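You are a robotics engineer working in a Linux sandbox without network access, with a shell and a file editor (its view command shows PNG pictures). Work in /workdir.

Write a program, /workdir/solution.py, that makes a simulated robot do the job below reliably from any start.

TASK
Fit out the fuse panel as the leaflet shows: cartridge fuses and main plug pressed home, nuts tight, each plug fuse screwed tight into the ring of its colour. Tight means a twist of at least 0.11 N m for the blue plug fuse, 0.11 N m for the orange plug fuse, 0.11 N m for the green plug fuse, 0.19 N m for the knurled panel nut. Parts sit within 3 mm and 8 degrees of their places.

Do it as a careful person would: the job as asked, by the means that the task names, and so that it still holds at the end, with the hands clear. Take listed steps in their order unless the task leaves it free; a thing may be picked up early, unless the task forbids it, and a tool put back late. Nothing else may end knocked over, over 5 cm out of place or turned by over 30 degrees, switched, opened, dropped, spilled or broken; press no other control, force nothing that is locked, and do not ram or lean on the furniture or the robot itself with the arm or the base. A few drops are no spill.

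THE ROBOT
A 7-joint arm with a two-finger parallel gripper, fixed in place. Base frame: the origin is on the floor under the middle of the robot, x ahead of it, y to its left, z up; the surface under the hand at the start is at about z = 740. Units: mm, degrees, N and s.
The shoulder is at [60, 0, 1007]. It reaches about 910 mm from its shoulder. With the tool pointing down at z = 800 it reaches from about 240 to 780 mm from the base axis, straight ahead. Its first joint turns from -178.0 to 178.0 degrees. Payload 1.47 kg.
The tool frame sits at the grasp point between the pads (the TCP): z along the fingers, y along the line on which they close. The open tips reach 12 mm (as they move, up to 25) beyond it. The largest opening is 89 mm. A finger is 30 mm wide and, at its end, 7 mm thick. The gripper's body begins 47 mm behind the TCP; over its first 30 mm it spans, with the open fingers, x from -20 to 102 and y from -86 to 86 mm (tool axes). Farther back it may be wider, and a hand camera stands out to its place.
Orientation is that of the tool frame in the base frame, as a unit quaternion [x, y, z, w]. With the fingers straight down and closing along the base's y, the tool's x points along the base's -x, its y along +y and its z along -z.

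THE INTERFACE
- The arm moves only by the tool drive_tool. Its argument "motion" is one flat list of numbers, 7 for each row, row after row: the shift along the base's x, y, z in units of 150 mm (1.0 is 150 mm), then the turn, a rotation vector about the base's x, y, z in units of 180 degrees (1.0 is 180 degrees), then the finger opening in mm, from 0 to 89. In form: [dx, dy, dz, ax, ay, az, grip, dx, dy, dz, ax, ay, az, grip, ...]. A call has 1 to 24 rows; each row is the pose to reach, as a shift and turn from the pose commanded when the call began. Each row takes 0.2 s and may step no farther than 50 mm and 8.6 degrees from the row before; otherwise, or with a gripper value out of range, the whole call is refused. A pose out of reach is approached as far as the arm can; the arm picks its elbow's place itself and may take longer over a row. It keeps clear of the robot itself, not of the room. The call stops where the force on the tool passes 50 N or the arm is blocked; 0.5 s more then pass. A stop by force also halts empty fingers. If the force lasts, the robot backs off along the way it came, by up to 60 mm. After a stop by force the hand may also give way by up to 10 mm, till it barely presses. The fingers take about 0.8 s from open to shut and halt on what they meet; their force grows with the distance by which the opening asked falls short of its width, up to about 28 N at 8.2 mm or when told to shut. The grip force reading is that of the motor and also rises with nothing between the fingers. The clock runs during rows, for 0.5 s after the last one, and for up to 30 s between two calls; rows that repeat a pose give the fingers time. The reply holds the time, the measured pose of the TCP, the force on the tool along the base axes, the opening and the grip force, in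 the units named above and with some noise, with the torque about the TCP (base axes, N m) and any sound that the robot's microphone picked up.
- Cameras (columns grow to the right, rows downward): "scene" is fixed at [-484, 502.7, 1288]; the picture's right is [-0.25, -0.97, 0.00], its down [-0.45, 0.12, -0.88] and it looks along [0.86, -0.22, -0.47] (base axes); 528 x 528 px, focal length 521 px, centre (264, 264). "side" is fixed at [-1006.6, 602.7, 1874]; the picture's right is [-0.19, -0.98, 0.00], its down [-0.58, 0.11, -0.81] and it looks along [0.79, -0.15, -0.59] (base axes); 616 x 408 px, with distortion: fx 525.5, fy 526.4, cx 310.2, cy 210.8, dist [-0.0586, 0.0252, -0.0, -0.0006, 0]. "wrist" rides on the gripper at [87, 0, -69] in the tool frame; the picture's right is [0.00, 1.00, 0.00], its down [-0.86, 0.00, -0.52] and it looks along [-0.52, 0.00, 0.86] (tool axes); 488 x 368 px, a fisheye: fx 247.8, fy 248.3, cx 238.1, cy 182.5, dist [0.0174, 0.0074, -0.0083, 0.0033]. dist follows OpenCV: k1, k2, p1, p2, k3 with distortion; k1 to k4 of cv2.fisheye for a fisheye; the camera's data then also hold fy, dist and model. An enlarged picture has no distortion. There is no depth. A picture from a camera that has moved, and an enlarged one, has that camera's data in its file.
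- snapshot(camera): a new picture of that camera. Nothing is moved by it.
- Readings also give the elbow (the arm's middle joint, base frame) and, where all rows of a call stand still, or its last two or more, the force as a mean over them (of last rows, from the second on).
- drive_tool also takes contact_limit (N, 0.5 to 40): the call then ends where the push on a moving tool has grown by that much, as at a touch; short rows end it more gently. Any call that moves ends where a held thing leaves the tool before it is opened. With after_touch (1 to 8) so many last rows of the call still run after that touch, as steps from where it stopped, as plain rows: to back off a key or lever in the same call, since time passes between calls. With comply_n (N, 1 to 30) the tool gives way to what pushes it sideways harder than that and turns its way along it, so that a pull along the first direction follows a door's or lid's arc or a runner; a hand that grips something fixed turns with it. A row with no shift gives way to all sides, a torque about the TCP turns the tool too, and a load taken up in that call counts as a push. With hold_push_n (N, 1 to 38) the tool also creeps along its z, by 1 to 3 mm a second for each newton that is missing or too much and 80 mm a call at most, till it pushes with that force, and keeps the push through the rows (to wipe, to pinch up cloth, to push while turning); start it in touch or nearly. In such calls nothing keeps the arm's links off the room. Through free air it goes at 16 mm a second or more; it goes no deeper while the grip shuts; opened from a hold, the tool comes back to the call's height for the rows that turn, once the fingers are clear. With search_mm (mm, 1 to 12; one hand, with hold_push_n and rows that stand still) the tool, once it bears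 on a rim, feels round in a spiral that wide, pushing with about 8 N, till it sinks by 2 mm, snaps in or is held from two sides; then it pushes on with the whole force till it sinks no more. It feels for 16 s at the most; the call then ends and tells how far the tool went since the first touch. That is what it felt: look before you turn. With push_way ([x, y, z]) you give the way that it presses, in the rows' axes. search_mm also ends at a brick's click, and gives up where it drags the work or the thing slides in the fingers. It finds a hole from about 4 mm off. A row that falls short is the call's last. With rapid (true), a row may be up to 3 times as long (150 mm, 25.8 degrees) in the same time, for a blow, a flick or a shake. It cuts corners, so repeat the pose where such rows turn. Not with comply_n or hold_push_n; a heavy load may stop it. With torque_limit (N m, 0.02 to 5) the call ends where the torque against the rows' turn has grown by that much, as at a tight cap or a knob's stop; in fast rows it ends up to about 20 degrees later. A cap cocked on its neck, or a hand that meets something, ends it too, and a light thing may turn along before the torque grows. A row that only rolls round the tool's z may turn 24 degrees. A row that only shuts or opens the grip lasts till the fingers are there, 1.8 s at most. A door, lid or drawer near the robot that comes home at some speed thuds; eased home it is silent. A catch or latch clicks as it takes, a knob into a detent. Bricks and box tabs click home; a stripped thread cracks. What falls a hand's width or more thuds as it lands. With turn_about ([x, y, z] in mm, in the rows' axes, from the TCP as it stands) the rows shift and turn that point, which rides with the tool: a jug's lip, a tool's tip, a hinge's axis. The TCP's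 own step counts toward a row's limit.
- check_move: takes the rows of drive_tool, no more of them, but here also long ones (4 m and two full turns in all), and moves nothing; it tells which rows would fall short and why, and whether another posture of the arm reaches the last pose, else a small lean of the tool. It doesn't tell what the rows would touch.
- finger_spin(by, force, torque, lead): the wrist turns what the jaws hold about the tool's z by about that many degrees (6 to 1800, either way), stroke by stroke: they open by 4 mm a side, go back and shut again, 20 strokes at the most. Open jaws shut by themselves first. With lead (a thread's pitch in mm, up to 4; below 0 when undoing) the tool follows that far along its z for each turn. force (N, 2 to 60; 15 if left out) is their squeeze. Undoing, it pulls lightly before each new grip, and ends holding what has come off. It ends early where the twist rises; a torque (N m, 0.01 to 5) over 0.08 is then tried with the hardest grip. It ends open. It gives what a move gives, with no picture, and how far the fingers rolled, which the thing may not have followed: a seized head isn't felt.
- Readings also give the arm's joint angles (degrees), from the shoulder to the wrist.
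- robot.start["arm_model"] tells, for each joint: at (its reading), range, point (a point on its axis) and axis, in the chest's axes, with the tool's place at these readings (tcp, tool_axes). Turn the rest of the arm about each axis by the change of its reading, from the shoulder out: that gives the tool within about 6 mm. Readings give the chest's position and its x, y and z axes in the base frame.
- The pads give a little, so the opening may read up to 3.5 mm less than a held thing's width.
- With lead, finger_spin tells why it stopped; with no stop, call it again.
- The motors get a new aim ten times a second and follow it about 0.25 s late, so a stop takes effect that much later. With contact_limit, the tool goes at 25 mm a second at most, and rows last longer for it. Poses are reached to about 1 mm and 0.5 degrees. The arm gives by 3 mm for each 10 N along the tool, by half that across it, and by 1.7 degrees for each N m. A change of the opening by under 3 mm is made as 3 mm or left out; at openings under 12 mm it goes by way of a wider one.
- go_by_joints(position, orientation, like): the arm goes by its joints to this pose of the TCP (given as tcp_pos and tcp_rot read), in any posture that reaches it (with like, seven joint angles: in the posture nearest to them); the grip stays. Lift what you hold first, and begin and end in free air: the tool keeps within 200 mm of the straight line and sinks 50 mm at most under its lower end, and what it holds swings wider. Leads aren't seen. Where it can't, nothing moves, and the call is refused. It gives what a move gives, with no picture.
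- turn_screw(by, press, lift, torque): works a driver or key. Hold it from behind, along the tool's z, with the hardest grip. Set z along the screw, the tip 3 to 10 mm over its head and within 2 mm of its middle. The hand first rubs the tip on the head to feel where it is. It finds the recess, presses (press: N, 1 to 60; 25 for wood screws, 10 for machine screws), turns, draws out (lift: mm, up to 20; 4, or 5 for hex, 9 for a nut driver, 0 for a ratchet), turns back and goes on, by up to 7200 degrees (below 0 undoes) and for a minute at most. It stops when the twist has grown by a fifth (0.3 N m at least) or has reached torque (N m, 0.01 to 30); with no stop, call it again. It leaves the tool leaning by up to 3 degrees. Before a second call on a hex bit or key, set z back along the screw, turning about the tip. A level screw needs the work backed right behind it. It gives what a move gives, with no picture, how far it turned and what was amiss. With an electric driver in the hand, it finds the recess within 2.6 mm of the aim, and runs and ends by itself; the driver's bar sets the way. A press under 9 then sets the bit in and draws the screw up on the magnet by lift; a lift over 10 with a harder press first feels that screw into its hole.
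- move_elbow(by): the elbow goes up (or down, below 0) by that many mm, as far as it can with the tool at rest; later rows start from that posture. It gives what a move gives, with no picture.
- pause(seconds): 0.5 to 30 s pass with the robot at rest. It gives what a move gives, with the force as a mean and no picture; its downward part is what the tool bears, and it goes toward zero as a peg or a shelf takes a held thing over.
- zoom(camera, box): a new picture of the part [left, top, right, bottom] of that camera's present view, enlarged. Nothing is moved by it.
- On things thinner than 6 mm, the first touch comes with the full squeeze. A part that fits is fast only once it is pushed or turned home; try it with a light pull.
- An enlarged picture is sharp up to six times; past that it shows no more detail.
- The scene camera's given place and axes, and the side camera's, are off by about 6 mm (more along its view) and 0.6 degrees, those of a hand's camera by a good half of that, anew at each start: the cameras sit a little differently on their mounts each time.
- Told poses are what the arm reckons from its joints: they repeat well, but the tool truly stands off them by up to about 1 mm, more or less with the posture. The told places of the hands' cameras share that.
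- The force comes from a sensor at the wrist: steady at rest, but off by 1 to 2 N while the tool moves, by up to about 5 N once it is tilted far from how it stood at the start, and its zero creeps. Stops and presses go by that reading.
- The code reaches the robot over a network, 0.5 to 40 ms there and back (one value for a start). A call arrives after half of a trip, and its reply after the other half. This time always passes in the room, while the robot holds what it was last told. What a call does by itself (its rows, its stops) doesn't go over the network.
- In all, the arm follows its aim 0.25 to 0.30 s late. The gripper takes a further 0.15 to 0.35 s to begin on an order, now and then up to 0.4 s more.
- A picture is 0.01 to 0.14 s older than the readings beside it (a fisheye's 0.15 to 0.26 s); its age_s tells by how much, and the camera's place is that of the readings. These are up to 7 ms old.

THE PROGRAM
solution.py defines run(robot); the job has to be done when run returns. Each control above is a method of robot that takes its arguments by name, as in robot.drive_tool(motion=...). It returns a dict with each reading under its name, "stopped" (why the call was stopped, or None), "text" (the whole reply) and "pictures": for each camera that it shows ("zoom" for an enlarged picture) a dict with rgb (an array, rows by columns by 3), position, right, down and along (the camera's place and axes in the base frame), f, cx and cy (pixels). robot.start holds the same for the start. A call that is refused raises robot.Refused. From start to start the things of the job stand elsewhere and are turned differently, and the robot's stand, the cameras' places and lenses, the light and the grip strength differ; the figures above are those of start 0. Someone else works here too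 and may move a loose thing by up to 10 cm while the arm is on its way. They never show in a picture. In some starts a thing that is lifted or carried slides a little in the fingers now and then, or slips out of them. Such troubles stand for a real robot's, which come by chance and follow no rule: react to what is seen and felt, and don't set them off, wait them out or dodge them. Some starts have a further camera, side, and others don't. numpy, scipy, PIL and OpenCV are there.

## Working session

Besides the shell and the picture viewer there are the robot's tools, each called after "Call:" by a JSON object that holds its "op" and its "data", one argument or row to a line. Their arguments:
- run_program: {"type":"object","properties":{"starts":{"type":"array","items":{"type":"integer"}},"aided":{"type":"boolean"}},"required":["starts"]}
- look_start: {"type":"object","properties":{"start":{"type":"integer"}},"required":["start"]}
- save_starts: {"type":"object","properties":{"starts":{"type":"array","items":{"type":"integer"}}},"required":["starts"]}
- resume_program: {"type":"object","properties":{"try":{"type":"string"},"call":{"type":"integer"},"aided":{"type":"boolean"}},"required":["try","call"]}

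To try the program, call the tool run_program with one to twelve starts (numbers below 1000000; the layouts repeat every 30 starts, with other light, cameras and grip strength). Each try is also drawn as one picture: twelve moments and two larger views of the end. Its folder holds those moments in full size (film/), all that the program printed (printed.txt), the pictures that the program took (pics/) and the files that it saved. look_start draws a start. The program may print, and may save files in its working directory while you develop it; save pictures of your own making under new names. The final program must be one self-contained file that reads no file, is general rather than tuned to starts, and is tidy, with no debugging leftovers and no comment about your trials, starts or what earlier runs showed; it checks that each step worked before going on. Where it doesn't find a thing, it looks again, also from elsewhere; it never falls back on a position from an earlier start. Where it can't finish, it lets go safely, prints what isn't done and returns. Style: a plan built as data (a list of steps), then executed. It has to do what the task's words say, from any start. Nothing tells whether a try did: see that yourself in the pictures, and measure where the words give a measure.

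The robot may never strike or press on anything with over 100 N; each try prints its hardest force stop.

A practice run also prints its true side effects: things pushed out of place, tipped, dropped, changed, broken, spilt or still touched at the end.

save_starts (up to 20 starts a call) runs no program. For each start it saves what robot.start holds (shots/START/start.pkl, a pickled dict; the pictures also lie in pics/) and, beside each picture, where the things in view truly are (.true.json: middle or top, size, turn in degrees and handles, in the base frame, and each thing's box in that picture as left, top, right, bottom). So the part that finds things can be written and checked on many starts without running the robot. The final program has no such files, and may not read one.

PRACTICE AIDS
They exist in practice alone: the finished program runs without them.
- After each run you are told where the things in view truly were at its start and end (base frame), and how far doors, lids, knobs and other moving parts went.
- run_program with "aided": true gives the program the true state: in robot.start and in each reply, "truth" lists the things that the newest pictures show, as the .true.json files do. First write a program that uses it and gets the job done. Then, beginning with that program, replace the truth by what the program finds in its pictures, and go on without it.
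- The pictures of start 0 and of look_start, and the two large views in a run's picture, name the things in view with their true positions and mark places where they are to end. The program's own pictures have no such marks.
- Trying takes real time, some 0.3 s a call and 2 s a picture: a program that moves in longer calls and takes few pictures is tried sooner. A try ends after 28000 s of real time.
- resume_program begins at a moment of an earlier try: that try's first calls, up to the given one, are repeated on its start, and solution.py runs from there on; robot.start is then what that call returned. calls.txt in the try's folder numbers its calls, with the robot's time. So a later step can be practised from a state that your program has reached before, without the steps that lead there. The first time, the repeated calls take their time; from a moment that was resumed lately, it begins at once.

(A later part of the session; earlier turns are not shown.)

```bash
cd /workdir; cat src/d_parts.py
```

```text
# ---------------------------------------------------------------- parts

@dataclass(frozen=True, eq=False)
class Grip:
    """A way to hold a part: the tool's pose in the part's frame."""
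    tool: np.ndarray
    width: float
    cost: float


def grips(anchor, width, pitches, depths, slides=(0, -7, 7), natural=0, cost=0.0):
    """Grips that close along the y of an anchor in the part, pitched about that line."""
    made = []
    for pitch, depth, slide in itertools.product(pitches, depths, slides):
        tool = anchor @ spin(y=pitch) @ DOWN @ shift(slide, 0, depth - tip_reach(width))
        lean = abs(pitch - natural)
        oddness = 8 * (lean > 5) + 0.3 * lean + 2 * abs(depth - depths[0]) + 1.5 * abs(slide)
        made.append(Grip(tool, width, cost + oddness))
    return made


def end_grips(length):
    """Grips along a part's axis, for when it lies with its side against something."""
    return [grip for tilt in (90, -90) for grip in grips(spin(x=tilt), length, [0], (5, 3), range(-12, 13, 6), cost=60)]


def attitudes(tilts, spins=(0,)):
    """Ways to lie on the bench: each tilt toward all sides, with these turns about the own axis."""
    return [spin(z=heading) @ spin(x=tilt) @ spin(z=own) for tilt in tilts for own in spins
            for heading in range(0, 360, 360 if tilt in (0, 180) else 24)]


@dataclass(frozen=True, eq=False)
class Kind:
    name: str
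    shape: list
    marks: list  # sets of (look, radius) by which it shows from afar
    usual: list  # attitudes to try first
    others: list
    twins: list  # turns that leave it as it was
    grips: list
    stature: float  # how high it stands on the bench
    lean: float  # how far the tool may lean as it puts the part in
    rests: list  # tilts at which it stays put when set down, the best first
    entry: float  # how far above its seat it first meets the panel
    inside: float  # how far above its seat it is sure to have found its way in
    push: float = 0.0  # the force that it takes to get there
    round: bool = True

    @cached_property
    def points(self):
        return np.vstack([points for _, points in self.shape])

    @cached_property
    def radius(self):
        return np.linalg.norm(self.points, axis=1).max()

    @cached_property
    def holds(self):
        return np.array([grip.tool for grip in self.grips])

    @cached_property
    def widths(self):
        return np.array([grip.width for grip in self.grips])

    @cached_property
    def cloud(self):
        return np.vstack([scatter(points, 6 if self.radius < 50 else 12) for _, points in self.shape])

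    def resting(self, tilt):
        """The poses in which it lies at this tilt on a floor through the origin."""
        lift = -carry(spin(x=tilt), self.points)[:, 2].min()
        return shift(z=lift) @ spin(x=tilt) @ np.array(self.twins)

    def tidy(self, pose):
        """The same pose; a round part is spun so that its x axis is level."""
        if not self.round or abs(pose[2, 2]) > 0.9999:
            return pose
        level = unit(np.cross(UP, pose[:3, 2]))
        return frame(pose[:3, 3], np.c_[level, np.cross(pose[:3, 2], level), pose[:3, 2]])

    def nearest(self, pose, seat):
        """The pose on the seat that takes the least turning from this one."""
        twins = [seat @ twin for twin in self.twins]
        goal = max(twins, key=lambda twin: np.sum(twin[:3, :3] * pose[:3, :3]))
        if self.round:
            return frame(seat[:3, 3], (swing(pose[:3, 2], goal[:3, 2]) @ pose)[:3, :3])
        return goal

    def miss(self, pose, seat):
        """How far the part is off its seat: sideways, upward, and in degrees."""
        goal = self.nearest(pose, seat)
        off = pose[:3, 3] - goal[:3, 3]
        return np.hypot(*off[:2]), off[2], np.linalg.norm(turn_between(goal, pose))


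ALL_ROUND = [spin(z=turn) for turn in range(0, 360, 15)]
ANY_PITCH = range(-170, 181, 10)
PAD_CORNERS = (-11.5, 11.5)
STRADDLE = 36  # an opening with which one finger is inside the case and the other outside

CARTRIDGE_FUSE = Kind(
    'cartridge fuse', CARTRIDGE, marks=[[('red', 10), ('brass', 24)]],
    usual=attitudes([90])[:8], others=attitudes([0, 35, 65]),
    twins=[flip @ twin for flip in (np.eye(4), DOWN) for twin in ALL_ROUND],
    grips=(grips(shift(), 13.7, range(10, 171, 10), (2.5, 4), natural=90)
           + grips(spin(x=90), 50.6, [0], (2, -2), range(-15, 16, 5), cost=30)
           + [grip for skew in (-12, -6, 6, 12) for grip in
              grips(spin(x=90) @ spin(z=skew), 52, [0], (2,), range(-9, 10, 3), cost=60)]
           + [grip for along in range(-20, 21, 5) for grip in
              grips(shift(z=along), 13.7, range(30, 91, 10), (3,), (0, 11), natural=90, cost=10 + abs(along) / 2)]),
    stature=20, lean=6, rests=[90], entry=9.5, inside=7.7)
PANEL_COVER = Kind(
    'cover', COVER, marks=[], usual=[], others=[], twins=[np.eye(4)],
    grips=[grip for turn, width, cost in ((90, 10, 0), (270, 10, 0), (0, 42.5, 60), (180, 42.5, 60))
           for grip in grips(shift(HANDLE_X, 0, 13) @ spin(z=turn), width, [0], (8,), (0,), cost=cost)],
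    stature=22, lean=9, rests=[0], entry=12, inside=4, round=False)
PANEL_NUT = Kind(
    'nut', NUT, marks=[[('steel', 11), ('foreign', 12)], [('shine', 11)]],
    usual=attitudes([0]), others=attitudes([20, 45, 70, 90, 120, 150, 180]), twins=ALL_ROUND,
    grips=(grips(shift(z=2.5), 23.7, ANY_PITCH, (5.5, 3.5, 1.5))
           + grips(shift(z=2.5), 23.7, (-140, -50, -40, 40, 50, 140), (1.5,), PAD_CORNERS, cost=10)
           + end_grips(14.6)),
    stature=15, lean=45, rests=[0, 90, 104], entry=8.8, inside=8)
PLUG_FUSES = {colour: Kind(
    f'{colour} plug fuse', plug_fuse(colour), marks=[[(colour, 16)]],
    usual=attitudes([0]), others=attitudes([25, 55, 80, 110, 145, 180]), twins=ALL_ROUND,
    grips=(grips(shift(z=11), 32.9, ANY_PITCH, (5, 3))
           + grips(shift(z=11), 32.9, (-140, 140), (3,), PAD_CORNERS, cost=10)
           + end_grips(36.3)),
    stature=36, lean=51, rests=[0, 80, 105], entry=19, inside=10) for colour in COLOURS}
PLUG = Kind(
    'main plug', MAIN_PLUG, marks=[[('ruddy', 21), ('black', 21)], [('black', 20)]],
    usual=attitudes([0], range(0, 180, 20)), others=attitudes([38, 125]) + attitudes([38, 75, 125, 180], (45, 90, 135)),
    twins=[np.eye(4), spin(z=180)],
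    grips=(grips(shift(z=13), 11.8, [0], (7,))
           + grips(shift(z=14), 11.8, [-20, -10, 10, 20], (3.5,), cost=4)
           + [grip for turn in range(0, 180, 15) for grip in
              grips(shift(z=-2) @ spin(z=turn), 42.6, ANY_PITCH, (4,), cost=25)]),
    stature=44, lean=35, rests=[38, 125], entry=13.5, inside=9.5, push=9, round=False)
KINDS = [CARTRIDGE_FUSE, PLUG, *PLUG_FUSES.values(), PANEL_NUT]


def pushes():
    """Ways to push a cartridge along x with one fingertip, from the middle of its rear end: (tool, cost).

    The tip slopes and hooks over that end, the steeper and farther the surer; at a pinch it rubs flat on the top.
    """
    hooks = [(0, -3), *itertools.product((16, 25, 35, 45), (3, 5, 8, 12))]
    for (slope, hook), roll, yaw, side in itertools.product(hooks, (-10, 0, 10), (0, 180), (-1, 1)):
        touch = spin(x=roll) @ shift(z=7) @ spin(y=-slope) @ shift(15 - hook, side * (STRADDLE / 2 + 3.5))
        tool = touch @ spin(z=yaw) @ DOWN @ shift(z=-tip_reach(STRADDLE))
        yield tool, abs(roll) + (2000 / slope + 150 / hook if slope else 400)
```

```bash
cd /workdir; cat src/g_handling.py
```

```text
# ---------------------------------------------------------------- finding, taking and carrying parts

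@dataclass(eq=False)
class Load:
    """What the hand carries, and its pose in the tool's frame."""
    kind: Kind
    held: np.ndarray
    width: float
    origin: np.ndarray
    prospects: np.ndarray


def measure(kind, shape, guesses, views, limit, spread=(5, 5, 5, 12, 12, 12), axes=None):
    """A part's pose near one of the guesses, and how sure it is."""
    keep_measure(kind, shape, guesses, views, limit, spread, axes)  #DEV
    if kind is PANEL_COVER:
        pose, quality = refine(shape, guesses[0], views, spread, (limit * 0.6, 6, 4, 2, 1.2, 0.8, 0.6), axes=axes)
    else:
        pose, quality = recognise(shape, guesses, views, limit, spread, axes)
    draw(kind.name, views, shape, pose, kind is not PANEL_COVER)  #DEV
    return pose, quality


def rate(tools, widths, gap, terrain, cost):
    """Adds, to the cost of each tool pose (a row for each width), that of the crowding there."""
    cost = cost.copy()
    for width in set(widths):
        chosen = np.isfinite(cost) & (np.array(widths) == width)[:, None]
        cost[chosen] += terrain.crowding(tools[chosen], width, gap)
    return cost


def cheapest(cost):
    return np.unravel_index(np.argmin(cost), cost.shape)


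class Handler:
    """Looks over the bench, and takes, carries and sets down its parts."""

    RELEASE = 7.0  # by how much the fingers open to let go
    STANDOFF = 55.0
    DROP = 6.0  # how high over the bench a part may be let go

    def __init__(self, robot):
        self.arm = Arm(robot)
        self.camera = Camera(self.arm)
        self.bench = self.load = None
        self.surveys, self.bad_grips = 0, []

    # ---- getting about

    def hub(self):
        """The hand's pose high over the front of the work, with free air all round."""
        return from_stance(np.r_[carry(self.bench.panel, (-40, -170, 230)), 0, 0, np.clip(self.arm.stance[5], -90, 90)])

    def room(self, terrain, tools):
        if not self.load:
            return terrain.room(tools, max(self.arm.opening, self.arm.width), terrain.easy)
        return np.minimum(terrain.room(tools, self.load.width, terrain.easy),
                          terrain.above(terrain.easy, tools @ self.load.held, self.load.kind.cloud))

    def raised(self, values, level, inward):
        """The stance with the hand and its load at least this high, and moved toward the hub."""
        tool = from_stance(values)
        points = carry(self.load.held, self.load.kind.points) if self.load else np.array([[0, 0, 25]])
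        lift = max(0, BENCH + level - carry(tool, points)[:, 2].min())
        way = (self.hub()[:3, 3] - values[:3]) * (1, 1, 0)
        tool = shift(*UP * lift + unit(way) * min(inward, np.linalg.norm(way))) @ tool
        return np.r_[within_reach(from_stance(np.r_[tool[:3, 3], values[3:]]))[:3, 3], values[3:]]

    def route(self, goal):
        """The shortest of a few ways to the goal that keeps clear of everything."""
        terrain = self.bench.terrain()
        start, end = self.arm.stance, stance(goal)
        wanted = min(14, self.room(terrain, np.array([self.arm.aim, goal])).min()) - 1.5
        routes = []
        for level, inward in itertools.product((0, 55, 80, 130, 190), (0, 70, 160, 600)):
            routes.append([start, self.raised(start, level, 0), self.raised(start, level, inward),
                           self.raised(end, level, inward), self.raised(end, level, 0), end])
        for stops in sorted(routes, key=lambda stops: len(glide(stops))):
            rows = np.array(glide(stops, 12))
            if self.room(terrain, rows).min() >= wanted and posture(rows)[0].max() < LONGEST_STRETCH:
                return glide(stops)
        raise Trouble('there is no clear way')

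    def travel(self, goal, rest=1):
        arm = self.arm
        arm.raise_elbow()
        if arm.askew > 65 and arm.drive(self.route(self.hub())):
            arm.unwind()
        if not arm.drive(self.route(goal) + [goal] * rest):
            raise Trouble(f'the arm did not get there ({arm.reply["stopped"] or "out of reach"})')
        if apart(arm.pose, goal) > 4.5:
            log('off aim', arm.pose[:3, 3] - goal[:3, 3])  #DEV
            arm.rest()
            arm.aim = arm.pose
            arm.reach(goal, 10, contact_limit=5)

    def withdraw(self):
        """Backs the hand away along its fingers, and lifts it."""
        goal = within_reach(shift(z=12) @ self.arm.pose @ shift(z=-32))
        if not self.arm.reach(goal, contact_limit=12):
            raise Trouble('the hand is caught')

    # ---- looking

    def begin(self):
        """Finds the work, takes the hand to a safe place over it and learns how its camera sits."""
        arm, camera = self.arm, self.camera
        fixed = [View(picture, Eye(picture)) for name, picture in arm.reply['pictures'].items() if name != 'wrist']
        views = [camera.first] + fixed
        score, cover = find_cover_roughly(views)
        for turn in (70, 70, 70):
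            log('cover roughly', score, cover[:3, 3], bearing(cover[:3, 0]))  #DEV
            if score > 0.15:
                break
            here = arm.stance
            drawn_in = np.r_[here[:3] - 0.15 * (here[:3] - SHOULDER) * (1, 1, 0), here[3:]]
            arm.drive(glide([here, drawn_in, drawn_in - np.sign(here[5]) * turn * np.eye(6)[5]]))
            score, cover = find_cover_roughly([camera.snapshot()] + fixed)
        if cover[:3, 1] @ outward(cover[:3, 3]) < 0:
            cover = cover @ spin(z=180)
        self.bench = bench = Bench(cover @ shift(0, 175, -3))
        here, end = arm.stance, stance(self.overhead(-40, -110))
        aside = np.r_[here[:3] + np.clip((end[:3] - here[:3]) * (1, 1, 0), -70, 70), here[3:]]
        over = np.r_[end[:2], max(here[2], end[2]), 0, 0, end[5]]
        arm.fingers(50)
        if not arm.drive(glide([here, aside, over])):
            raise Trouble('the arm could not leave its start')
        if max(abs(arm.joints[2]), abs(arm.joints[4]) - 20) > 35:
            arm.unwind()
        arm.fingers(89)
        arm.drive(glide([arm.stance, end]) + [from_stance(end)] * 2)
        view = camera.snapshot()
        camera.eye.learn_wood(view.picture['rgb'].reshape(-1, 3))
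        bench.search_panel([view], range(0, 360, 6))

    def overhead(self, x, y):
        """The pose in which the camera looks straight down on this place of the panel's frame."""
        tool = self.bench.panel @ spin(z=90) @ DOWN @ spin(y=31)
        return within_reach(self.camera.aimed_at(carry(self.bench.panel, (x, y, 0)), tool, 380))

    def sweep(self):
        """Pictures of the whole work place from above, taken from other spots each time."""
        aside, back = ((0, -80), (-45, -40), (25, -125))[self.surveys % 3]
        self.surveys += 1
        stations = [self.overhead(x + aside, back) for x in (-340, -200, -60, 80, 220)]
        if apart(self.arm.aim, stations[-1]) < apart(self.arm.aim, stations[0]):
            stations.reverse()
        self.arm.fingers(89)
        views = []
        for station in stations:
            self.travel(station)
            views.append(self.camera.snapshot())
        return views

    def calibrate(self, views):
        bench, camera = self.bench, self.camera
        middle = carry(bench.panel, (-10, 0, 30))
        for turn, lean in ((0, 0), (90, 0), (90, 31), (180, 0)):
            tool = bench.panel @ spin(z=turn) @ DOWN @ spin(y=lean)
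            self.travel(within_reach(camera.aimed_at(middle, tool, 240 + lean)), rest=2)
            views = views + [camera.close_up(middle, 130)]
        for _ in range(2):
            bench.panel, fit = calibrate(camera.eye, bench.panel_shape(), bench.panel, views)
        log('calibrated', fit, six(camera.eye.fix), bench.panel[:3, 3], bearing(bench.panel[:3, 0]))  #DEV
        if fit < 0.45:
            raise Trouble('the panel is not seen clearly')
        camera.calibrated = True

    def survey(self):
        """Learns anew where everything is."""
        bench = self.bench
        views = self.sweep()
        if not self.camera.calibrated:
            self.camera.eye.learn_wood(np.vstack([view.picture['rgb'].reshape(-1, 3) for view in views]))
            bench.search_panel(views, range(-9, 10, 3))
            bench.map_room(views)
            self.calibrate(views)
            bench.map_room(views)
        for view in views:
            view.cover += bench.screens
        if all(kind is not PANEL_COVER for kind, _ in bench.fitted.values()):
            bench.find_cover(views)
        hidden = bench.cover is not None and bench.cover[2, 3] > BENCH + 10
        if not hidden and bench.follow_panel(views) is None:
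            bench.search_panel(views, range(-30, 31, 4))
            bench.follow_panel(views)
        bench.map_things(views)
        bench.spot_parts(views)
        bench.map_spots(views)
        keep('survey', views, bench)  #DEV

    def look_at(self, point, radius, unlike=None):
        """A close picture of the point, from another side than the view `unlike`."""
        arm, terrain, around = self.arm, self.bench.terrain(), self.bench.terrain(but=point)
        across = np.cross(outward(point), UP)
        tools = np.array([
            self.camera.aimed_at(point, spin(*across * lean) @ spin(z=yaw) @ DOWN, distance + 0.5 * radius)
            for lean in (0, 15, 30, 42) for yaw in range(0, 360, 20) for distance in (170, 235)])
        eyes = (tools @ self.camera.mount)[:, :3, 3]
        moves = np.array([stance(tool) for tool in tools]) - arm.stance
        cost = (strain(tools) + np.linalg.norm(moves * (0.05, 0.05, 0.05, 0.2, 0.2, 0.2), axis=1)
                + 60 * ramp(angle(eyes - point, UP), 38, 65) + 0.05 * np.linalg.norm(eyes - point, axis=1))
        if unlike is not None:
            cost += 100 * ramp(angle(eyes - point, unlike.pose[:3, 3] - point), 36, 10)
        for index, eye in enumerate(eyes):
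            sight = point + np.outer(range(30, 160, 6), unit(eye - point))
            cost[index] += 60 * (around.above(around.close, np.eye(4), sight)[0] < 4)
        cost[terrain.room(tools, 70, terrain.easy) < 15] = np.inf
        if not np.isfinite(cost.min()):
            raise Trouble('there is no place to look from')
        arm.fingers(70)
        self.travel(tools[np.argmin(cost)], rest=2)
        return self.camera.close_up(point, radius)

    def examine(self, kind, point):
        """The pose of a part of this kind near the point, from two pictures; None if there is none."""
        views, pose = [], None
        for limit, enough in ((24, 0.3), (10, 0.5)):
            views.append(self.look_at(point, kind.radius + limit + 8, *views))
            known = [] if pose is None else [pose]
            for tried in (kind.usual, kind.usual + kind.others):
                pose, quality = measure(kind, kind.shape, known + [shift(*point) @ turn for turn in tried], views, limit)
                if quality > 0.75:
                    break
            log('examine', kind.name, quality, report(self, kind, pose))  #DEV
            if quality < enough:
                return None
            point = pose[:3, 3]
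        return kind.tidy(pose)

    def examine_cover(self, pose):
        first = self.look_at(pose[:3, 3], 150)
        views = [first, self.look_at(pose[:3, 3], 150, first)]
        pose, fit = measure(PANEL_COVER, COVER, [pose], views, 15, (5, 5, 4, 2, 2, 3))
        log('examine cover', fit, report(self, PANEL_COVER, pose))  #DEV
        return (pose if fit > 0.55 else None), views

    def comb(self, kind, field, terrain):
        """Searches a part of the panel closely, since a part that lies there shows poorly from afar."""
        bench, view, found = self.bench, self.look_at(field[:3, 3], 90), []
        for point in carry(field, slab((-27, 27), (-45, 0, 45), (0,))):
            place = shift(*terrain.rest_point(point, kind))
            pose, quality = measure(kind, kind.shape, [place @ turn for turn in kind.usual + kind.others], [view], 36)
            log('  combed', quality, report(self, kind, pose))  #DEV
            if quality > 0.45 and not bench.is_fitted(pose[:3, 3]):
                found.append((quality, pose[:3, 3]))
        return [point for _, point in sorted(found, key=lambda entry: -entry[0])]

    def likely_places(self, kind):
        """Where to look for a part: first near where it was lost, then wherever else it may be."""
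        bench, terrain = self.bench, self.bench.terrain()
        sightings = sorted((seen for seen in bench.sightings if seen.kind is kind), key=lambda seen: -seen.contrast)
        for close in (True, False):
            chosen = [seen for seen in sightings if near(seen.point, bench.lost, 80) == close][:3]
            yield from (terrain.rest_point(seen.point, kind) for seen in chosen
                        if seen.contrast > 0.4 * chosen[0].contrast)
            for field in (bench.panel @ shift(x, 0, COVER_TOP) for x in (-110, 0, 110)):
                if near(field[:3, 3], bench.lost, 80) == close:
                    yield from (point for point in self.comb(kind, field, terrain) if not near(point, bench.barren, 4))

    def locate(self, kind):
        """The pose of a loose part of this kind."""
        bench = self.bench
        if kind is PANEL_COVER:
            bench.cover = None if bench.cover is None else self.examine_cover(bench.cover)[0]
            if bench.cover is None:
                raise Trouble('the cover is not to be seen')
            return bench.cover
        for point in self.likely_places(kind):
            try:
                pose = self.examine(kind, point)
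            except Trouble:
                if self.arm.reply['stopped']:
                    raise
                pose = None
            bench.sightings = [seen for seen in bench.sightings if seen.kind is not kind or not near(seen.point, [point], 5)]
            if pose is not None and not bench.is_fitted(pose[:3, 3]):
                bench.sightings.append(Sighting(kind, pose[:3, 3], 2.0))
                return pose
            bench.barren.append(point)
        raise Trouble(f'the {kind.name} is not where it was seen')

    # ---- taking hold

    def seat_costs(self, kind, holds, widths, seat, terrain):
        """For each way of holding (the tool in the part's frame) and each twin: the tool at the seat, and its cost."""
        tools = seat @ np.array(kind.twins)[None] @ np.array(holds)[:, None]
        _, roll, lean, _ = posture(tools)
        cost = strain(shift(z=kind.entry + 3) @ tools) + (0.1 * roll if len(kind.twins) > 2 else 0)
        cost[lean > kind.lean] = np.inf
        return tools, rate(shift(z=kind.inside) @ tools, widths, self.RELEASE, terrain, cost)

    def prospects(self, kind, seat, terrain):
        """What it costs to take a part, by each of its grips, to its seat (first row) and to each of its rests."""
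        rows = [self.seat_costs(kind, kind.holds, kind.widths, seat, terrain)[1].min(axis=1)]
        for rank, tilt in enumerate(kind.rests):
            tools = shift(z=self.DROP) @ kind.resting(tilt)[None] @ kind.holds[:, None]
            lean = angle(tools[..., :3, 2], -UP)
            cost = np.where(lean < MOST_LEAN - 1, 150 + 150 * rank + 0.5 * lean, np.inf)
            rows.append(rate(tools, kind.widths, self.RELEASE, BARE_FLOOR, cost).min(axis=1))
        return np.array(rows)

    def choose_grip(self, kind, pose, onward, terrain):
        """The best grip on a part, given what each grip will cost from there on: its cost, tool, width and gap."""
        widths, tools = kind.widths, pose @ np.array(kind.twins)[None] @ kind.holds[:, None]
        cost = ((onward + [grip.cost for grip in kind.grips])[:, None] + 90 * np.abs(tools[..., 2, 1])
                + (strain(tools) + strain(tools @ shift(z=-self.STANDOFF))) / 2
                + 0.03 * np.abs(posture(tools)[1] - self.arm.stance[5]))
        for tool in self.bad_grips:
            if apart(tool, pose) < 45:
                cost += 50 * ramp(np.sum(tools[..., :3, :3] * tool[:3, :3], axis=(-2, -1)), 2.2, 3)
        gaps, penalties = (16, 8, 6, 5), (0, 16, 60, 120)
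        cost = np.array([rate(tools, widths, gap, terrain, cost + penalty) for gap, penalty in zip(gaps, penalties)])
        gap, grip, twin = cheapest(cost)
        log('grip', 'cost', cost.min(), 'onward', onward[grip], 'width', widths[grip], 'gap', gaps[gap], 'pitch', angle(kind.holds[grip][:3, 2], -UP), 'posture', np.array(posture(tools[grip, twin])))  #DEV
        return cost.min(), tools[grip, twin], widths[grip], gaps[gap]

    def draw_out(self, pose, terrain):
        """Pushes a cartridge that lies along a side wall of the case to where it can be gripped."""
        arm, panel = self.arm, self.bench.panel
        ends = carry(inverse(panel) @ pose, ((0, 0, -25), (0, 0, 25)))
        way = CLEARING - ends[:, 0].mean()
        start = panel @ shift(*ends[np.argmin(ends[:, 0] * way)]) @ spin(z=180 * (way < 0))
        tools, cost = map(np.array, zip(*pushes()))
        for share in np.linspace(0, 1, 20):
            passing = start @ shift(share * abs(way)) @ tools
            cost += (strain(passing) + strain(passing @ shift(z=-self.STANDOFF))) / 30
            cost += 3 * (terrain.room(passing, STRADDLE, terrain.tight) < 0.8)
            cost[terrain.room(passing, STRADDLE, terrain.bare) < 0.8] = np.inf
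        if np.isinf(cost.min()) or not 40 < abs(ends[:, 1].mean()) < 60 or np.ptp(ends[:, 0]) < 40:
            return
        tool, step = start @ tools[np.argmin(cost)], shift(*way * panel[:3, 0])
        log('draw out', cost.min(), way, panel[:3, :3].T @ tool[:3, 2], panel[:3, :3].T @ tool[:3, 0], carry(inverse(tool), start[:3, 3]))  #DEV
        arm.fingers(STRADDLE)
        self.travel(tool @ shift(z=-self.STANDOFF), rest=0)
        arm.reach(tool @ shift(z=-8), 6, contact_limit=4)
        unloaded = arm.force
        arm.reach(tool @ shift(z=3), 1.5, contact_limit=3)
        log('  touched', carry(inverse(tool), arm.pose[:3, 3]))  #DEV
        if apart(arm.pose, tool) < 3.5:
            arm.reach(shift(z=-2) @ step @ arm.bear(1, unloaded), 3, contact_limit=9)
            log('  drawn', carry(inverse(step @ tool), arm.pose[:3, 3]), arm.force - unloaded)  #DEV
        arm.reach(arm.pose @ shift(z=-25), 10)
        self.bench.lost.append(carry(step, pose[:3, 3]))

    def close_on(self, tool, width):
        """Moves the open fingers in to this pose, feeling for anything in the way, and shuts them."""
        arm = self.arm
        if arm.reach(tool @ shift(z=-22), 12, contact_limit=5) and arm.reach(tool @ shift(z=-7), 3, contact_limit=4):
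            arm.reach(tool, 1.5, contact_limit=4)
        if apart(arm.pose, tool) > 2.5:
            raise Trouble('the fingers met something')
        self.shut_on(width)

    def shut_on(self, width):
        self.arm.fingers(0)
        if not self.arm.spans(width):
            raise Trouble('the fingers did not close on the part')

    def pick(self, kind, pose, seat):
        arm, terrain = self.arm, self.bench.terrain(but=pose[:3, 3])
        prospects = self.prospects(kind, seat, terrain)
        cost, tool, width, gap = self.choose_grip(kind, pose, prospects.min(axis=0), terrain)
        if not np.isfinite(cost):
            if kind is CARTRIDGE_FUSE:
                self.draw_out(pose, terrain)
            raise Trouble(f'the {kind.name} cannot be gripped where it lies')
        self.bad_grips.append(tool)
        arm.fingers(width + gap)
        self.travel(tool @ shift(z=-self.STANDOFF), rest=2)
        view = self.camera.close_up(pose[:3, 3], kind.radius + 14)
        again, quality = measure(kind, kind.shape, [pose], [view], 10, (3, 3, 0.25, 1, 1, 3))
        log('hover', quality, again[:3, 3] - pose[:3, 3])  #DEV
        if quality < 0.45 or apart(again, pose) > 5:
            raise Trouble(f'the {kind.name} has moved')
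        again = frame(again[:3, 3], pose[:3, :3]) if kind.round else again
        self.close_on(again @ inverse(pose) @ tool, width)
        held = inverse(arm.pose) @ again
        anchor = carry(inverse(tool) @ pose, (0, 0, 0))
        self.load = Load(kind, shift(y=anchor[1] - held[1, 3]) @ held, width, again, prospects)
        self.bench.forget(pose[:3, 3])
        if kind is PANEL_COVER:
            self.bench.cover = None
            self.bench.sightings = [seen for seen in self.bench.sightings if not within_outline(seen.point, pose)]
        if not arm.reach(within_reach(shift(z=36) @ arm.pose), 12, contact_limit=9) or not arm.spans(width):
            raise Trouble(f'the {kind.name} did not come up well')
        self.bad_grips.pop()

    def check_load(self):
        """Sees how the load sits in the fingers."""
        arm, load = self.arm, self.load
        if not arm.holding:
            raise Trouble(f'the {load.kind.name} has slipped out')
        if not arm.spans(load.width):  # it has slid so far that the fingers are on a narrower piece of it
            load.held, load.width = shift(z=12) @ load.held, arm.width
        kind, expected = load.kind, arm.pose @ load.held
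        view = self.camera.close_up(expected[:3, 3], kind.radius + 12)
        pivot, level = arm.pose @ shift(z=18), spin(z=bearing(arm.pose[:3, 1]) - 90)
        steady, loose = (0.8, 0.7, 3, 1.5, 4, 2), (2, 1, 5, 3, 15, 4)
        found = [refine(kind.shape, expected, [view], steady, stacked=kind is not PANEL_COVER, axes=level)]
        for pitches, spread in (([0], steady), (range(-40, 41, 10), loose)):
            guesses = [pivot @ spin(y=pitch) @ inverse(pivot) @ expected for pitch in sorted(pitches, key=abs)]
            pose, quality = measure(kind, kind.shape, guesses, [view], 10, spread, level)
            log('in hand', kind.name, quality, found[0][1], six(inverse(pivot) @ (kind.nearest(expected, pose)) @ inverse(expected) @ pivot), 'held', (inverse(arm.pose) @ pose)[:3, 3], report(self, kind, pose))  #DEV
            found.append((pose, quality))
            if quality > 0.6 and apart(pose, expected) < 2:
                break
        pose, quality = max(found, key=lambda entry: entry[1] - 0.025 * min(apart(entry[0], expected), 6))
        if quality < 0.25:
            raise Trouble(f'the {kind.name} is not seen in the hand')
        load.held = inverse(arm.pose) @ kind.nearest(expected, pose)
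        return view

    # ---- letting go

    def let_go(self):
        self.load = None
        if self.arm.opening == 0:
            self.arm.fingers(self.arm.width + self.RELEASE)
        self.withdraw()

    def bare_spots(self, terrain):
        """Places on the bench with room for the load, near where it came from and well within reach."""
        origin, panel = self.load.origin, self.bench.panel
        if self.load.kind is PANEL_COVER:
            level = shift(*origin[:2, 3], panel[2, 3]) @ spin(z=bearing(origin[:3, 0]))
            return np.array([level if origin[2, 3] < BENCH + 10 else panel @ shift(y=-175)])
        spots, wood = map(np.array, zip(*self.bench.spots))
        taken = terrain.above(terrain.easy, spots, lathe((0, 0), (15, 0), (30, 0), (45, 0), sides=12)) < -1
        way, stretch = (np.linalg.norm(spots[:, :3, 3] - at, axis=1) for at in (origin[:3, 3], SHOULDER))
        spots = spots[np.argsort(way + 5 * np.maximum(0, stretch - 630) + 600 * (1 - wood) + 1e4 * taken)[:40:3]]
        return np.array([spot @ spin(z=heading) for spot in spots for heading in range(0, 360, 30)])

    def next_grip_cost(self, rank, places, terrain):
        """How hard it would be to get further with the load, once it lies at these places in this rest."""
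        kind = self.load.kind
        useful = np.isfinite(self.load.prospects[:rank + 1]).any(axis=0)
        tools, widths = kind.resting(kind.rests[rank])[None] @ kind.holds[useful, None], kind.widths[useful]
        lean = angle(tools[..., :3, 2], -UP) + 200 * np.abs(tools[..., 2, 1])
        ease = rate(tools, widths, 8, BARE_FLOOR, np.where(lean < MOST_LEAN, lean / 5, np.inf))
        grip, twin = np.unravel_index(np.argsort(ease, axis=None)[:8], ease.shape)
        tools = places[None] @ tools[grip, twin, None]
        cost = strain(tools) + strain(tools @ shift(z=-self.STANDOFF)) + ease[grip, twin, None]
        return rate(tools, widths[grip], 8, terrain, cost).min(axis=0, initial=150)

    def resting_place(self):
        """The tool's pose that sets the load down where it can best be taken up again."""
        load, terrain = self.load, self.bench.terrain()
        places = self.bare_spots(terrain)
        for rank, tilt in enumerate(load.kind.rests):
            tools = places[:, None] @ load.kind.resting(tilt)[None] @ inverse(load.held)
            cost = (strain(shift(z=25) @ tools) + 0.05 * np.abs(posture(tools)[1] - self.arm.stance[5])
                    + 0.03 * np.linalg.norm(tools[..., :3, 3] - self.arm.pose[:3, 3], axis=-1))
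            if np.isfinite(cost).any():
                cost += self.next_grip_cost(rank, places, terrain)[:, None]
                cost = rate(shift(z=self.DROP) @ tools, [load.width] * len(tools), self.RELEASE, terrain, cost)
            if np.isfinite(cost).any():
                log('rest', tilt, cost.min())  #DEV
                return tools[cheapest(cost)]
        raise Trouble(f'there is no place to set the {load.kind.name} down')

    def set_down(self):
        arm, load = self.arm, self.load
        self.travel(shift(z=28) @ self.resting_place(), rest=2)
        self.check_load()
        tool = self.resting_place()
        self.travel(shift(z=22) @ tool, rest=0)
        arm.reach(shift(z=5) @ tool, 6, contact_limit=4)
        arm.reach(shift(z=-4) @ tool, 1.3, contact_limit=3)
        pose = arm.pose @ load.held
        log('set down', report(self, load.kind, pose))  #DEV
        self.let_go()
        if load.kind is PANEL_COVER:
            self.bench.cover = pose
        else:
            self.bench.sightings.append(Sighting(load.kind, pose[:3, 3], 2.0))

    def free_hand(self):
        """Ends with an empty hand, clear of the work, whatever it was doing."""
        arm = self.arm
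        arm.rest()
        if self.load and arm.holding:
            try:
                arm.reach(within_reach(shift(z=25) @ arm.pose), 10, contact_limit=9)
                self.set_down()
                return
            except Trouble as trouble:
                print(f'  while setting it down: {trouble}')
                if arm.holding:
                    arm.reach(shift(z=-150) @ arm.pose, 3, contact_limit=3)
        if self.load:
            self.bench.lost.append((arm.pose @ self.load.held)[:3, 3])
        self.let_go()
```

```bash
cd /workdir; cat src/h_fitting.py
```

```text
# ---------------------------------------------------------------- fitting parts to the panel

@dataclass(frozen=True)
class Press:
    force: float


@dataclass(frozen=True)
class Screw:
    pitch: float
    torque: float
    lift: float  # how far the open fingers must rise to swing clear of the part's neighbours


@dataclass(frozen=True, eq=False)
class Step:
    title: str
    kind: Optional[Kind]  # None for the plug fuse of the ring's colour
    seat: np.ndarray  # the part's final pose in the panel's frame
    fasten: Union[Press, Screw, None] = None


class Fitter(Handler):
    """Carries out the steps of a plan."""

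    ATTEMPTS = 7
    STROKE_END = 168.0  # the last joint's angle at the end of a stroke
    HOME = 2.5  # how far above its seat a fitted part may be measured

    def insert(self, step):
        """Puts the load into its seat and returns its pose there, or None if this grip will not do."""
        arm, bench, kind, load = self.arm, self.bench, step.kind, self.load
        for _ in range(3):
            seat = bench.panel @ step.seat
            tools, cost = self.seat_costs(kind, [inverse(load.held)], [load.width], seat, bench.terrain())
            if not np.isfinite(cost.min()):
                return None
            self.travel(within_reach(shift(z=kind.entry + 24) @ tools[cheapest(cost)]), rest=2)
            view = self.check_load()
            pose, panel = arm.pose @ load.held, bench.panel
            if kind is not PANEL_COVER:
                view = self.camera.snapshot()
                view.cover.append(carry(pose, kind.points))
                panel = bench.follow_panel([view])
                if panel is None:
                    raise Trouble('the panel has moved')
            goal = kind.nearest(pose, panel @ step.seat) @ inverse(load.held)
            keep('insert', [view], bench, step.title, pose, arm.pose)  #DEV
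            if np.linalg.norm(turn_between(tools[cheapest(cost)], goal)) < 5 and self.feel_in(step, goal):
                return arm.pose @ load.held
        raise Trouble(f'the {kind.name} did not go in')

    def thread_takes(self):
        """Starts the load on its thread and tries it with a light pull."""
        arm = self.arm
        self.turn(arm.pose @ self.load.held, 60, 12, torque_limit=0.1)
        before = arm.pose
        arm.reach(shift(z=3) @ before, 1.5)
        taken = (arm.pose - before)[2, 3] < 1.5 and arm.force[2] < -2.5
        log('  pulled', (arm.pose - before)[2, 3], arm.force)  #DEV
        arm.drive(line(arm.aim, before, 8))
        return taken

    def feel_in(self, step, goal):
        """Lowers the load at the goal. If it lands on the rim, tries round the lowest landing so far."""
        arm, kind = self.arm, step.kind
        grid = spin(z=bearing(goal[:3, 0])) @ np.diag([0.9, 1.0, 1, 1])
        untried = list(carry(grid, [(along, across, 0) for along in range(-6, 7) for across in range(-3, 4)]))
        lowest = np.array([0, 0, np.inf])
        for _ in range(9):
            untried.sort(key=lambda offset: np.hypot(*(offset - lowest)[:2]))
            trial = shift(*untried.pop(0)) @ goal
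            over = shift(z=kind.entry + 2.5) @ trial
            for stop in (within_reach(shift(z=6.5) @ over), shift(z=3) @ over, over):
                if not arm.reach(stop, 8):
                    raise Trouble(f'the {kind.name} did not get over its seat')
            unloaded = arm.force
            start = arm.pose  #DEV
            arm.reach(shift(z=-4) @ trial, 1.3, contact_limit=3.5)
            if not arm.holding:
                raise Trouble(f'the {kind.name} has slipped out')
            log('  felt', (trial - goal)[:2, 3], 'height', arm.pose[2, 3] - goal[2, 3], 'side', (start[:3, 3] - goal[:3, 3])[:2], (arm.pose[:3, 3] - goal[:3, 3])[:2], arm.force)  #DEV
            landing = ((arm.bear(kind.push, unloaded) if kind.push else arm.pose) - goal)[:3, 3]
            doubtful = (abs(landing[2] - kind.inside) < 1.5 and isinstance(step.fasten, Screw)
                        and posture(arm.pose)[2] < 7 and arm.joints[6] < 100)
            if self.thread_takes() if doubtful else landing[2] < kind.inside:
                return True
            if landing[2] < lowest[2] - 0.4:
                lowest = landing
            arm.reach(shift(z=4) @ arm.pose, 4)
        arm.reach(shift(z=14) @ arm.pose, 7)
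        return False

    def bring(self, step, pose=None):
        """Fetches a part, takes a better hold of it if need be, and puts it into its seat."""
        for _ in range(4):
            pose = self.locate(step.kind) if pose is None else pose
            self.pick(step.kind, pose, self.bench.panel @ step.seat)
            pose = self.insert(step)
            if pose is not None:
                return pose
            self.set_down()
        raise Trouble(f'no grip takes the {step.kind.name} to its seat')

    def upright_tool(self, step, roll):
        """The plain grip, from straight above, on a seated part: the one nearest to this roll."""
        grip = min(step.kind.grips, key=lambda grip: grip.cost)
        tools = self.bench.panel @ step.seat @ np.array(step.kind.twins) @ grip.tool
        _, rolls, lean, _ = posture(tools)
        return tools[np.argmin(np.abs(rolls - roll) + 1000 * ((lean > 3) | (np.abs(rolls) > self.STROKE_END)))], grip.width

    def press(self, step):
        """Presses a part home with the shut fingertips, which also tell how deep it sits."""
        arm = self.arm
        tool, _ = self.upright_tool(step, arm.stance[5])
        crown = carry(self.bench.panel @ step.seat, step.kind.points)[:, 2].max()
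        tool[2, 3] = crown + tip_reach(0)
        self.travel(within_reach(shift(z=26) @ tool), rest=0)
        arm.fingers(0)
        arm.reach(shift(z=14) @ tool, 6, contact_limit=4)
        unloaded, snaps = arm.force, arm.snaps
        arm.reach(shift(z=-4) @ tool, 1.5, contact_limit=4)
        for force in (step.fasten.force, step.fasten.force + 10):
            height = arm.bear(force, unloaded)[2, 3] - tool[2, 3]
            log('  pressed', force, 'height', height, 'snaps', arm.snaps - snaps)  #DEV
            if arm.snaps > snaps:
                break
        self.withdraw()
        if not -3.5 < height < (3.5 if arm.snaps > snaps else 2.2):
            raise Trouble(f'the {step.kind.name} is not pressed home')

    def turn(self, axis, degrees, stride, pitch=0.0, **limits):
        """Turns the gripped part clockwise about the upright through `axis`; returns how far the hand went."""
        arm, before, joint = self.arm, self.arm.pose, self.arm.joints[6]
        start = frame(before[:3, 3], arm.aim[:3, :3])
        if posture(start)[2] < 1.2:
            axis = frame(axis[:3, 3], (start @ DOWN)[:3, :3])
        else:
            stride = min(stride, 8)
        if apart(arm.aim, start) > 1.5:
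            arm.drive([start])
        count = max(1, int(np.ceil(degrees / stride)))
        arm.drive([axis @ shift(z=-pitch * turn / 360) @ spin(z=-turn) @ inverse(axis) @ start
                   for turn in np.arange(1, count + 1) * degrees / count], **limits)
        rolled = arm.joints[6] - joint
        return rolled + wrap(-turn_between(before, arm.pose)[2] - rolled)

    def turn_back(self, point, width, lift):
        """Opens the fingers and brings them square over the point again, with the wrist turned back."""
        arm = self.arm
        arm.fingers(width + self.RELEASE)
        clear = frame(point + lift * UP, plumb(arm.pose)[:3, :3])
        rows = [clear @ spin(z=-15 * row) for row in range(2 * int((arm.joints[6] + self.STROKE_END + 2) // 30) + 1)]
        if arm.drive(line(arm.aim, clear, 11) + rows):
            arm.reach(shift(z=-lift) @ rows[-1], 3, contact_limit=4)
        if np.linalg.norm(arm.pose[:3, 3] - point) > 2.8:
            raise Trouble('the fingers met something')

    def tighten(self, axis, torque, zero):
        """Turns on in small steps while the part resists. True once it has borne more than the torque."""
        twists = []
        while len(twists) < 6 or (len(twists) < 34 and max(twists) > 0.08):
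            self.turn(axis, 3, 3)
            twists.append(self.arm.twist - zero)
            log('    twist', twists[-1], self.arm.joints[6], self.arm.force, self.arm.pose[2, 3])  #DEV
            if sum(twists[-3:]) / 3 > torque + 0.06 or twists[-1] > torque + 0.17:
                return True
        # Where the pads slip over the corners of the head before that, the peaks tell.
        return np.mean(sorted(twists)[-3:]) > torque + 0.03

    def screw(self, step, pose):
        """Turns a part down its thread, stroke by stroke, until it is tight."""
        arm, kind, thread = self.arm, step.kind, step.fasten
        axis = self.bench.panel @ step.seat
        tool, width = self.upright_tool(step, -self.STROKE_END)
        left = pose[2, 3] - axis[2, 3]
        if self.load and posture(arm.pose)[2] < 7 and apart(arm.pose, shift(z=left) @ tool) < 3:
            self.load = None
        else:
            if self.load:
                self.let_go()
            arm.fingers(width + self.RELEASE)
            self.travel(within_reach(shift(z=left + 35) @ tool), rest=0)
            self.close_on(shift(z=left) @ tool, width)
        for _ in range(20):
            room, free = self.STROKE_END - arm.joints[6], (left - 1.5) / thread.pitch * 360
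            degrees, stride = (min(room, free), 16) if free > 20 else (room, 7)
            went = self.turn(axis, degrees, stride, thread.pitch, torque_limit=0.1)
            left -= went * thread.pitch / 360
            log('  stroke', went, 'left', left, 'z', arm.pose[2, 3], 'off', (arm.pose - axis)[:2, 3], arm.force, 'twist', arm.twist, arm.width, arm.reply['grasp_force'], arm.reply['stopped'])  #DEV
            snug = bool(arm.reply['stopped']) or arm.twist > 0.14
            if left < -3.5 or not (snug or went > degrees - 20):
                break
            if snug or degrees > room - 30:
                self.turn_back(tool[:3, 3] + max(left, -1) * UP, width, thread.lift)
                zero = arm.mean_twist() if snug else 0
                self.shut_on(width)
                if snug and self.tighten(axis, thread.torque, zero):
                    self.let_go()
                    return
        raise Trouble(f'the {kind.name} does not get tight')

    def inspect(self, step):
        """The pose of the part on or near the step's seat, or None. It is measured against the panel."""
        bench, kind = self.bench, step.kind
        seat = bench.panel @ step.seat
        if kind is PANEL_COVER:
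            pose, views = self.examine_cover(seat)
            if pose is None or pose[2, 3] > seat[2, 3] + 5:
                return pose
            panel = bench.follow_panel(views, PANEL_CASE[:1] + moved(COVER_PLATE[:1], step.seat, True) + PANEL_TOPS)
        else:
            shown = [(look, points) for look, points in kind.shape
                     if seat[2, 3] < BENCH + RIM or carry(seat, points)[:, 2].max() > BENCH + COVER_TOP + 3]
            first = self.look_at(seat[:3, 3] + 8 * UP, kind.radius + 18)
            views = [first, self.look_at(seat[:3, 3] + 8 * UP, kind.radius + 18, first)]
            wide = self.camera.snapshot()
            wide.cover.append(carry(shift(z=3) @ seat, kind.points))
            panel = bench.follow_panel([wide])
            pose, quality = measure(kind, shown, [bench.panel @ step.seat], views, 9, (3, 3, 4, 6, 6, 6))
            log('inspect', quality, report(self, kind, pose))  #DEV
            if quality < 0.3:
                return None
        return kind.tidy(pose if panel is None else bench.panel @ inverse(panel) @ pose)

    def sits(self, step, pose, highest):
        if pose is None:
            return False
        aside, above, askew = step.kind.miss(pose, self.bench.panel @ step.seat)
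        log('  sits', aside, above, askew)  #DEV
        return aside < 2.5 and -3 < above < highest and askew < (2 if step.kind is PANEL_COVER else 7)

    def ring_colour(self, step):
        """The colour of the ring round a socket."""
        middle = self.bench.panel @ shift(*step.seat[:2, 3], COVER_TOP)
        ring = carry(middle, lathe((23.7, 0)))
        views = []
        for _ in range(2):
            views.append(self.look_at(middle[:3, 3], 45, *views))
            shares = {colour: sample(views[-1].look(colour), views[-1].project(ring)).mean() for colour in COLOURS}
            second, best = sorted(shares, key=shares.get)[-2:]
            log('ring', shares)  #DEV
            if shares[best] > shares[second] + 0.25:
                return best
        raise Trouble('the colour of the ring is not clear')

    def attempt(self, step, again):
        bench, kind = self.bench, step.kind
        pose = self.inspect(step) if again else None
        if not self.sits(step, pose, kind.inside if step.fasten else self.HOME):
            pose = self.bring(step, pose)
        if isinstance(step.fasten, Screw):
            self.screw(step, pose)
        elif self.load:
            self.let_go()
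        if isinstance(step.fasten, Press):
            self.press(step)
        bench.fitted[step.title] = (kind, step.seat)
        try:
            pose = self.inspect(step)
        finally:
            del bench.fitted[step.title]
        if not self.sits(step, pose, self.HOME):
            raise Trouble(f'the {kind.name} does not sit right')
        bench.forget(pose[:3, 3])
        bench.lost.clear()
        bench.fitted[step.title] = (kind, inverse(bench.panel) @ pose)
        if kind is PANEL_COVER:
            bench.cover = None

    def carry_out(self, step):
        """Does one step; after a mishap it frees the hand, looks round again and tries anew."""
        for number in range(self.ATTEMPTS):
            try:
                log('=====', step.title, number)  #DEV
                if number:
                    self.free_hand()
                if self.bench is None:
                    self.begin()
                if number or not self.surveys:
                    self.survey()
                if step.kind is None:
                    step = replace(step, kind=PLUG_FUSES[self.ring_colour(step)])
                self.attempt(step, number > 0)
                return True
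            except Trouble as trouble:
                print(f'{step.title}: {trouble}')
        return False

    def finish(self):
        """Lets go of anything held and takes the hand well clear of the work."""
        try:
            self.free_hand()
            if self.bench is not None:
                self.travel(self.hub())
        except Trouble as trouble:
            print(f'while clearing the hand: {trouble}')


# ---------------------------------------------------------------- the job

PLAN = [
    *[Step(f'cartridge fuse {number}', CARTRIDGE_FUSE, shift(*at, 23) @ spin(y=90), Press(force=15))
      for number, at in enumerate(CLIPS, 1)],
    Step('cover', PANEL_COVER, shift(z=RIM)),
    *[Step(f'nut {number}', PANEL_NUT, shift(*at, 44.3), Screw(pitch=1.0, torque=0.19, lift=0))
      for number, at in enumerate(STUDS, 1)],
    *[Step(f'plug fuse {number}', None, shift(*at, 35), Screw(pitch=3.6, torque=0.11, lift=19))
      for number, at in enumerate(SOCKETS, 1)],
    Step('main plug', PLUG, shift(*MAIN_SOCKET, 45) @ spin(z=90), Press(force=22)),
]


def run(robot):
    fitter = Fitter(robot)
    remaining = list(PLAN)
    remaining = prepare(fitter, remaining)  #DEV
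    while remaining and fitter.carry_out(remaining[0]):
        print(f'done: {remaining.pop(0).title}')
    fitter.finish()
    if remaining:
        print('not done: ' + ', '.join(step.title for step in remaining))
```

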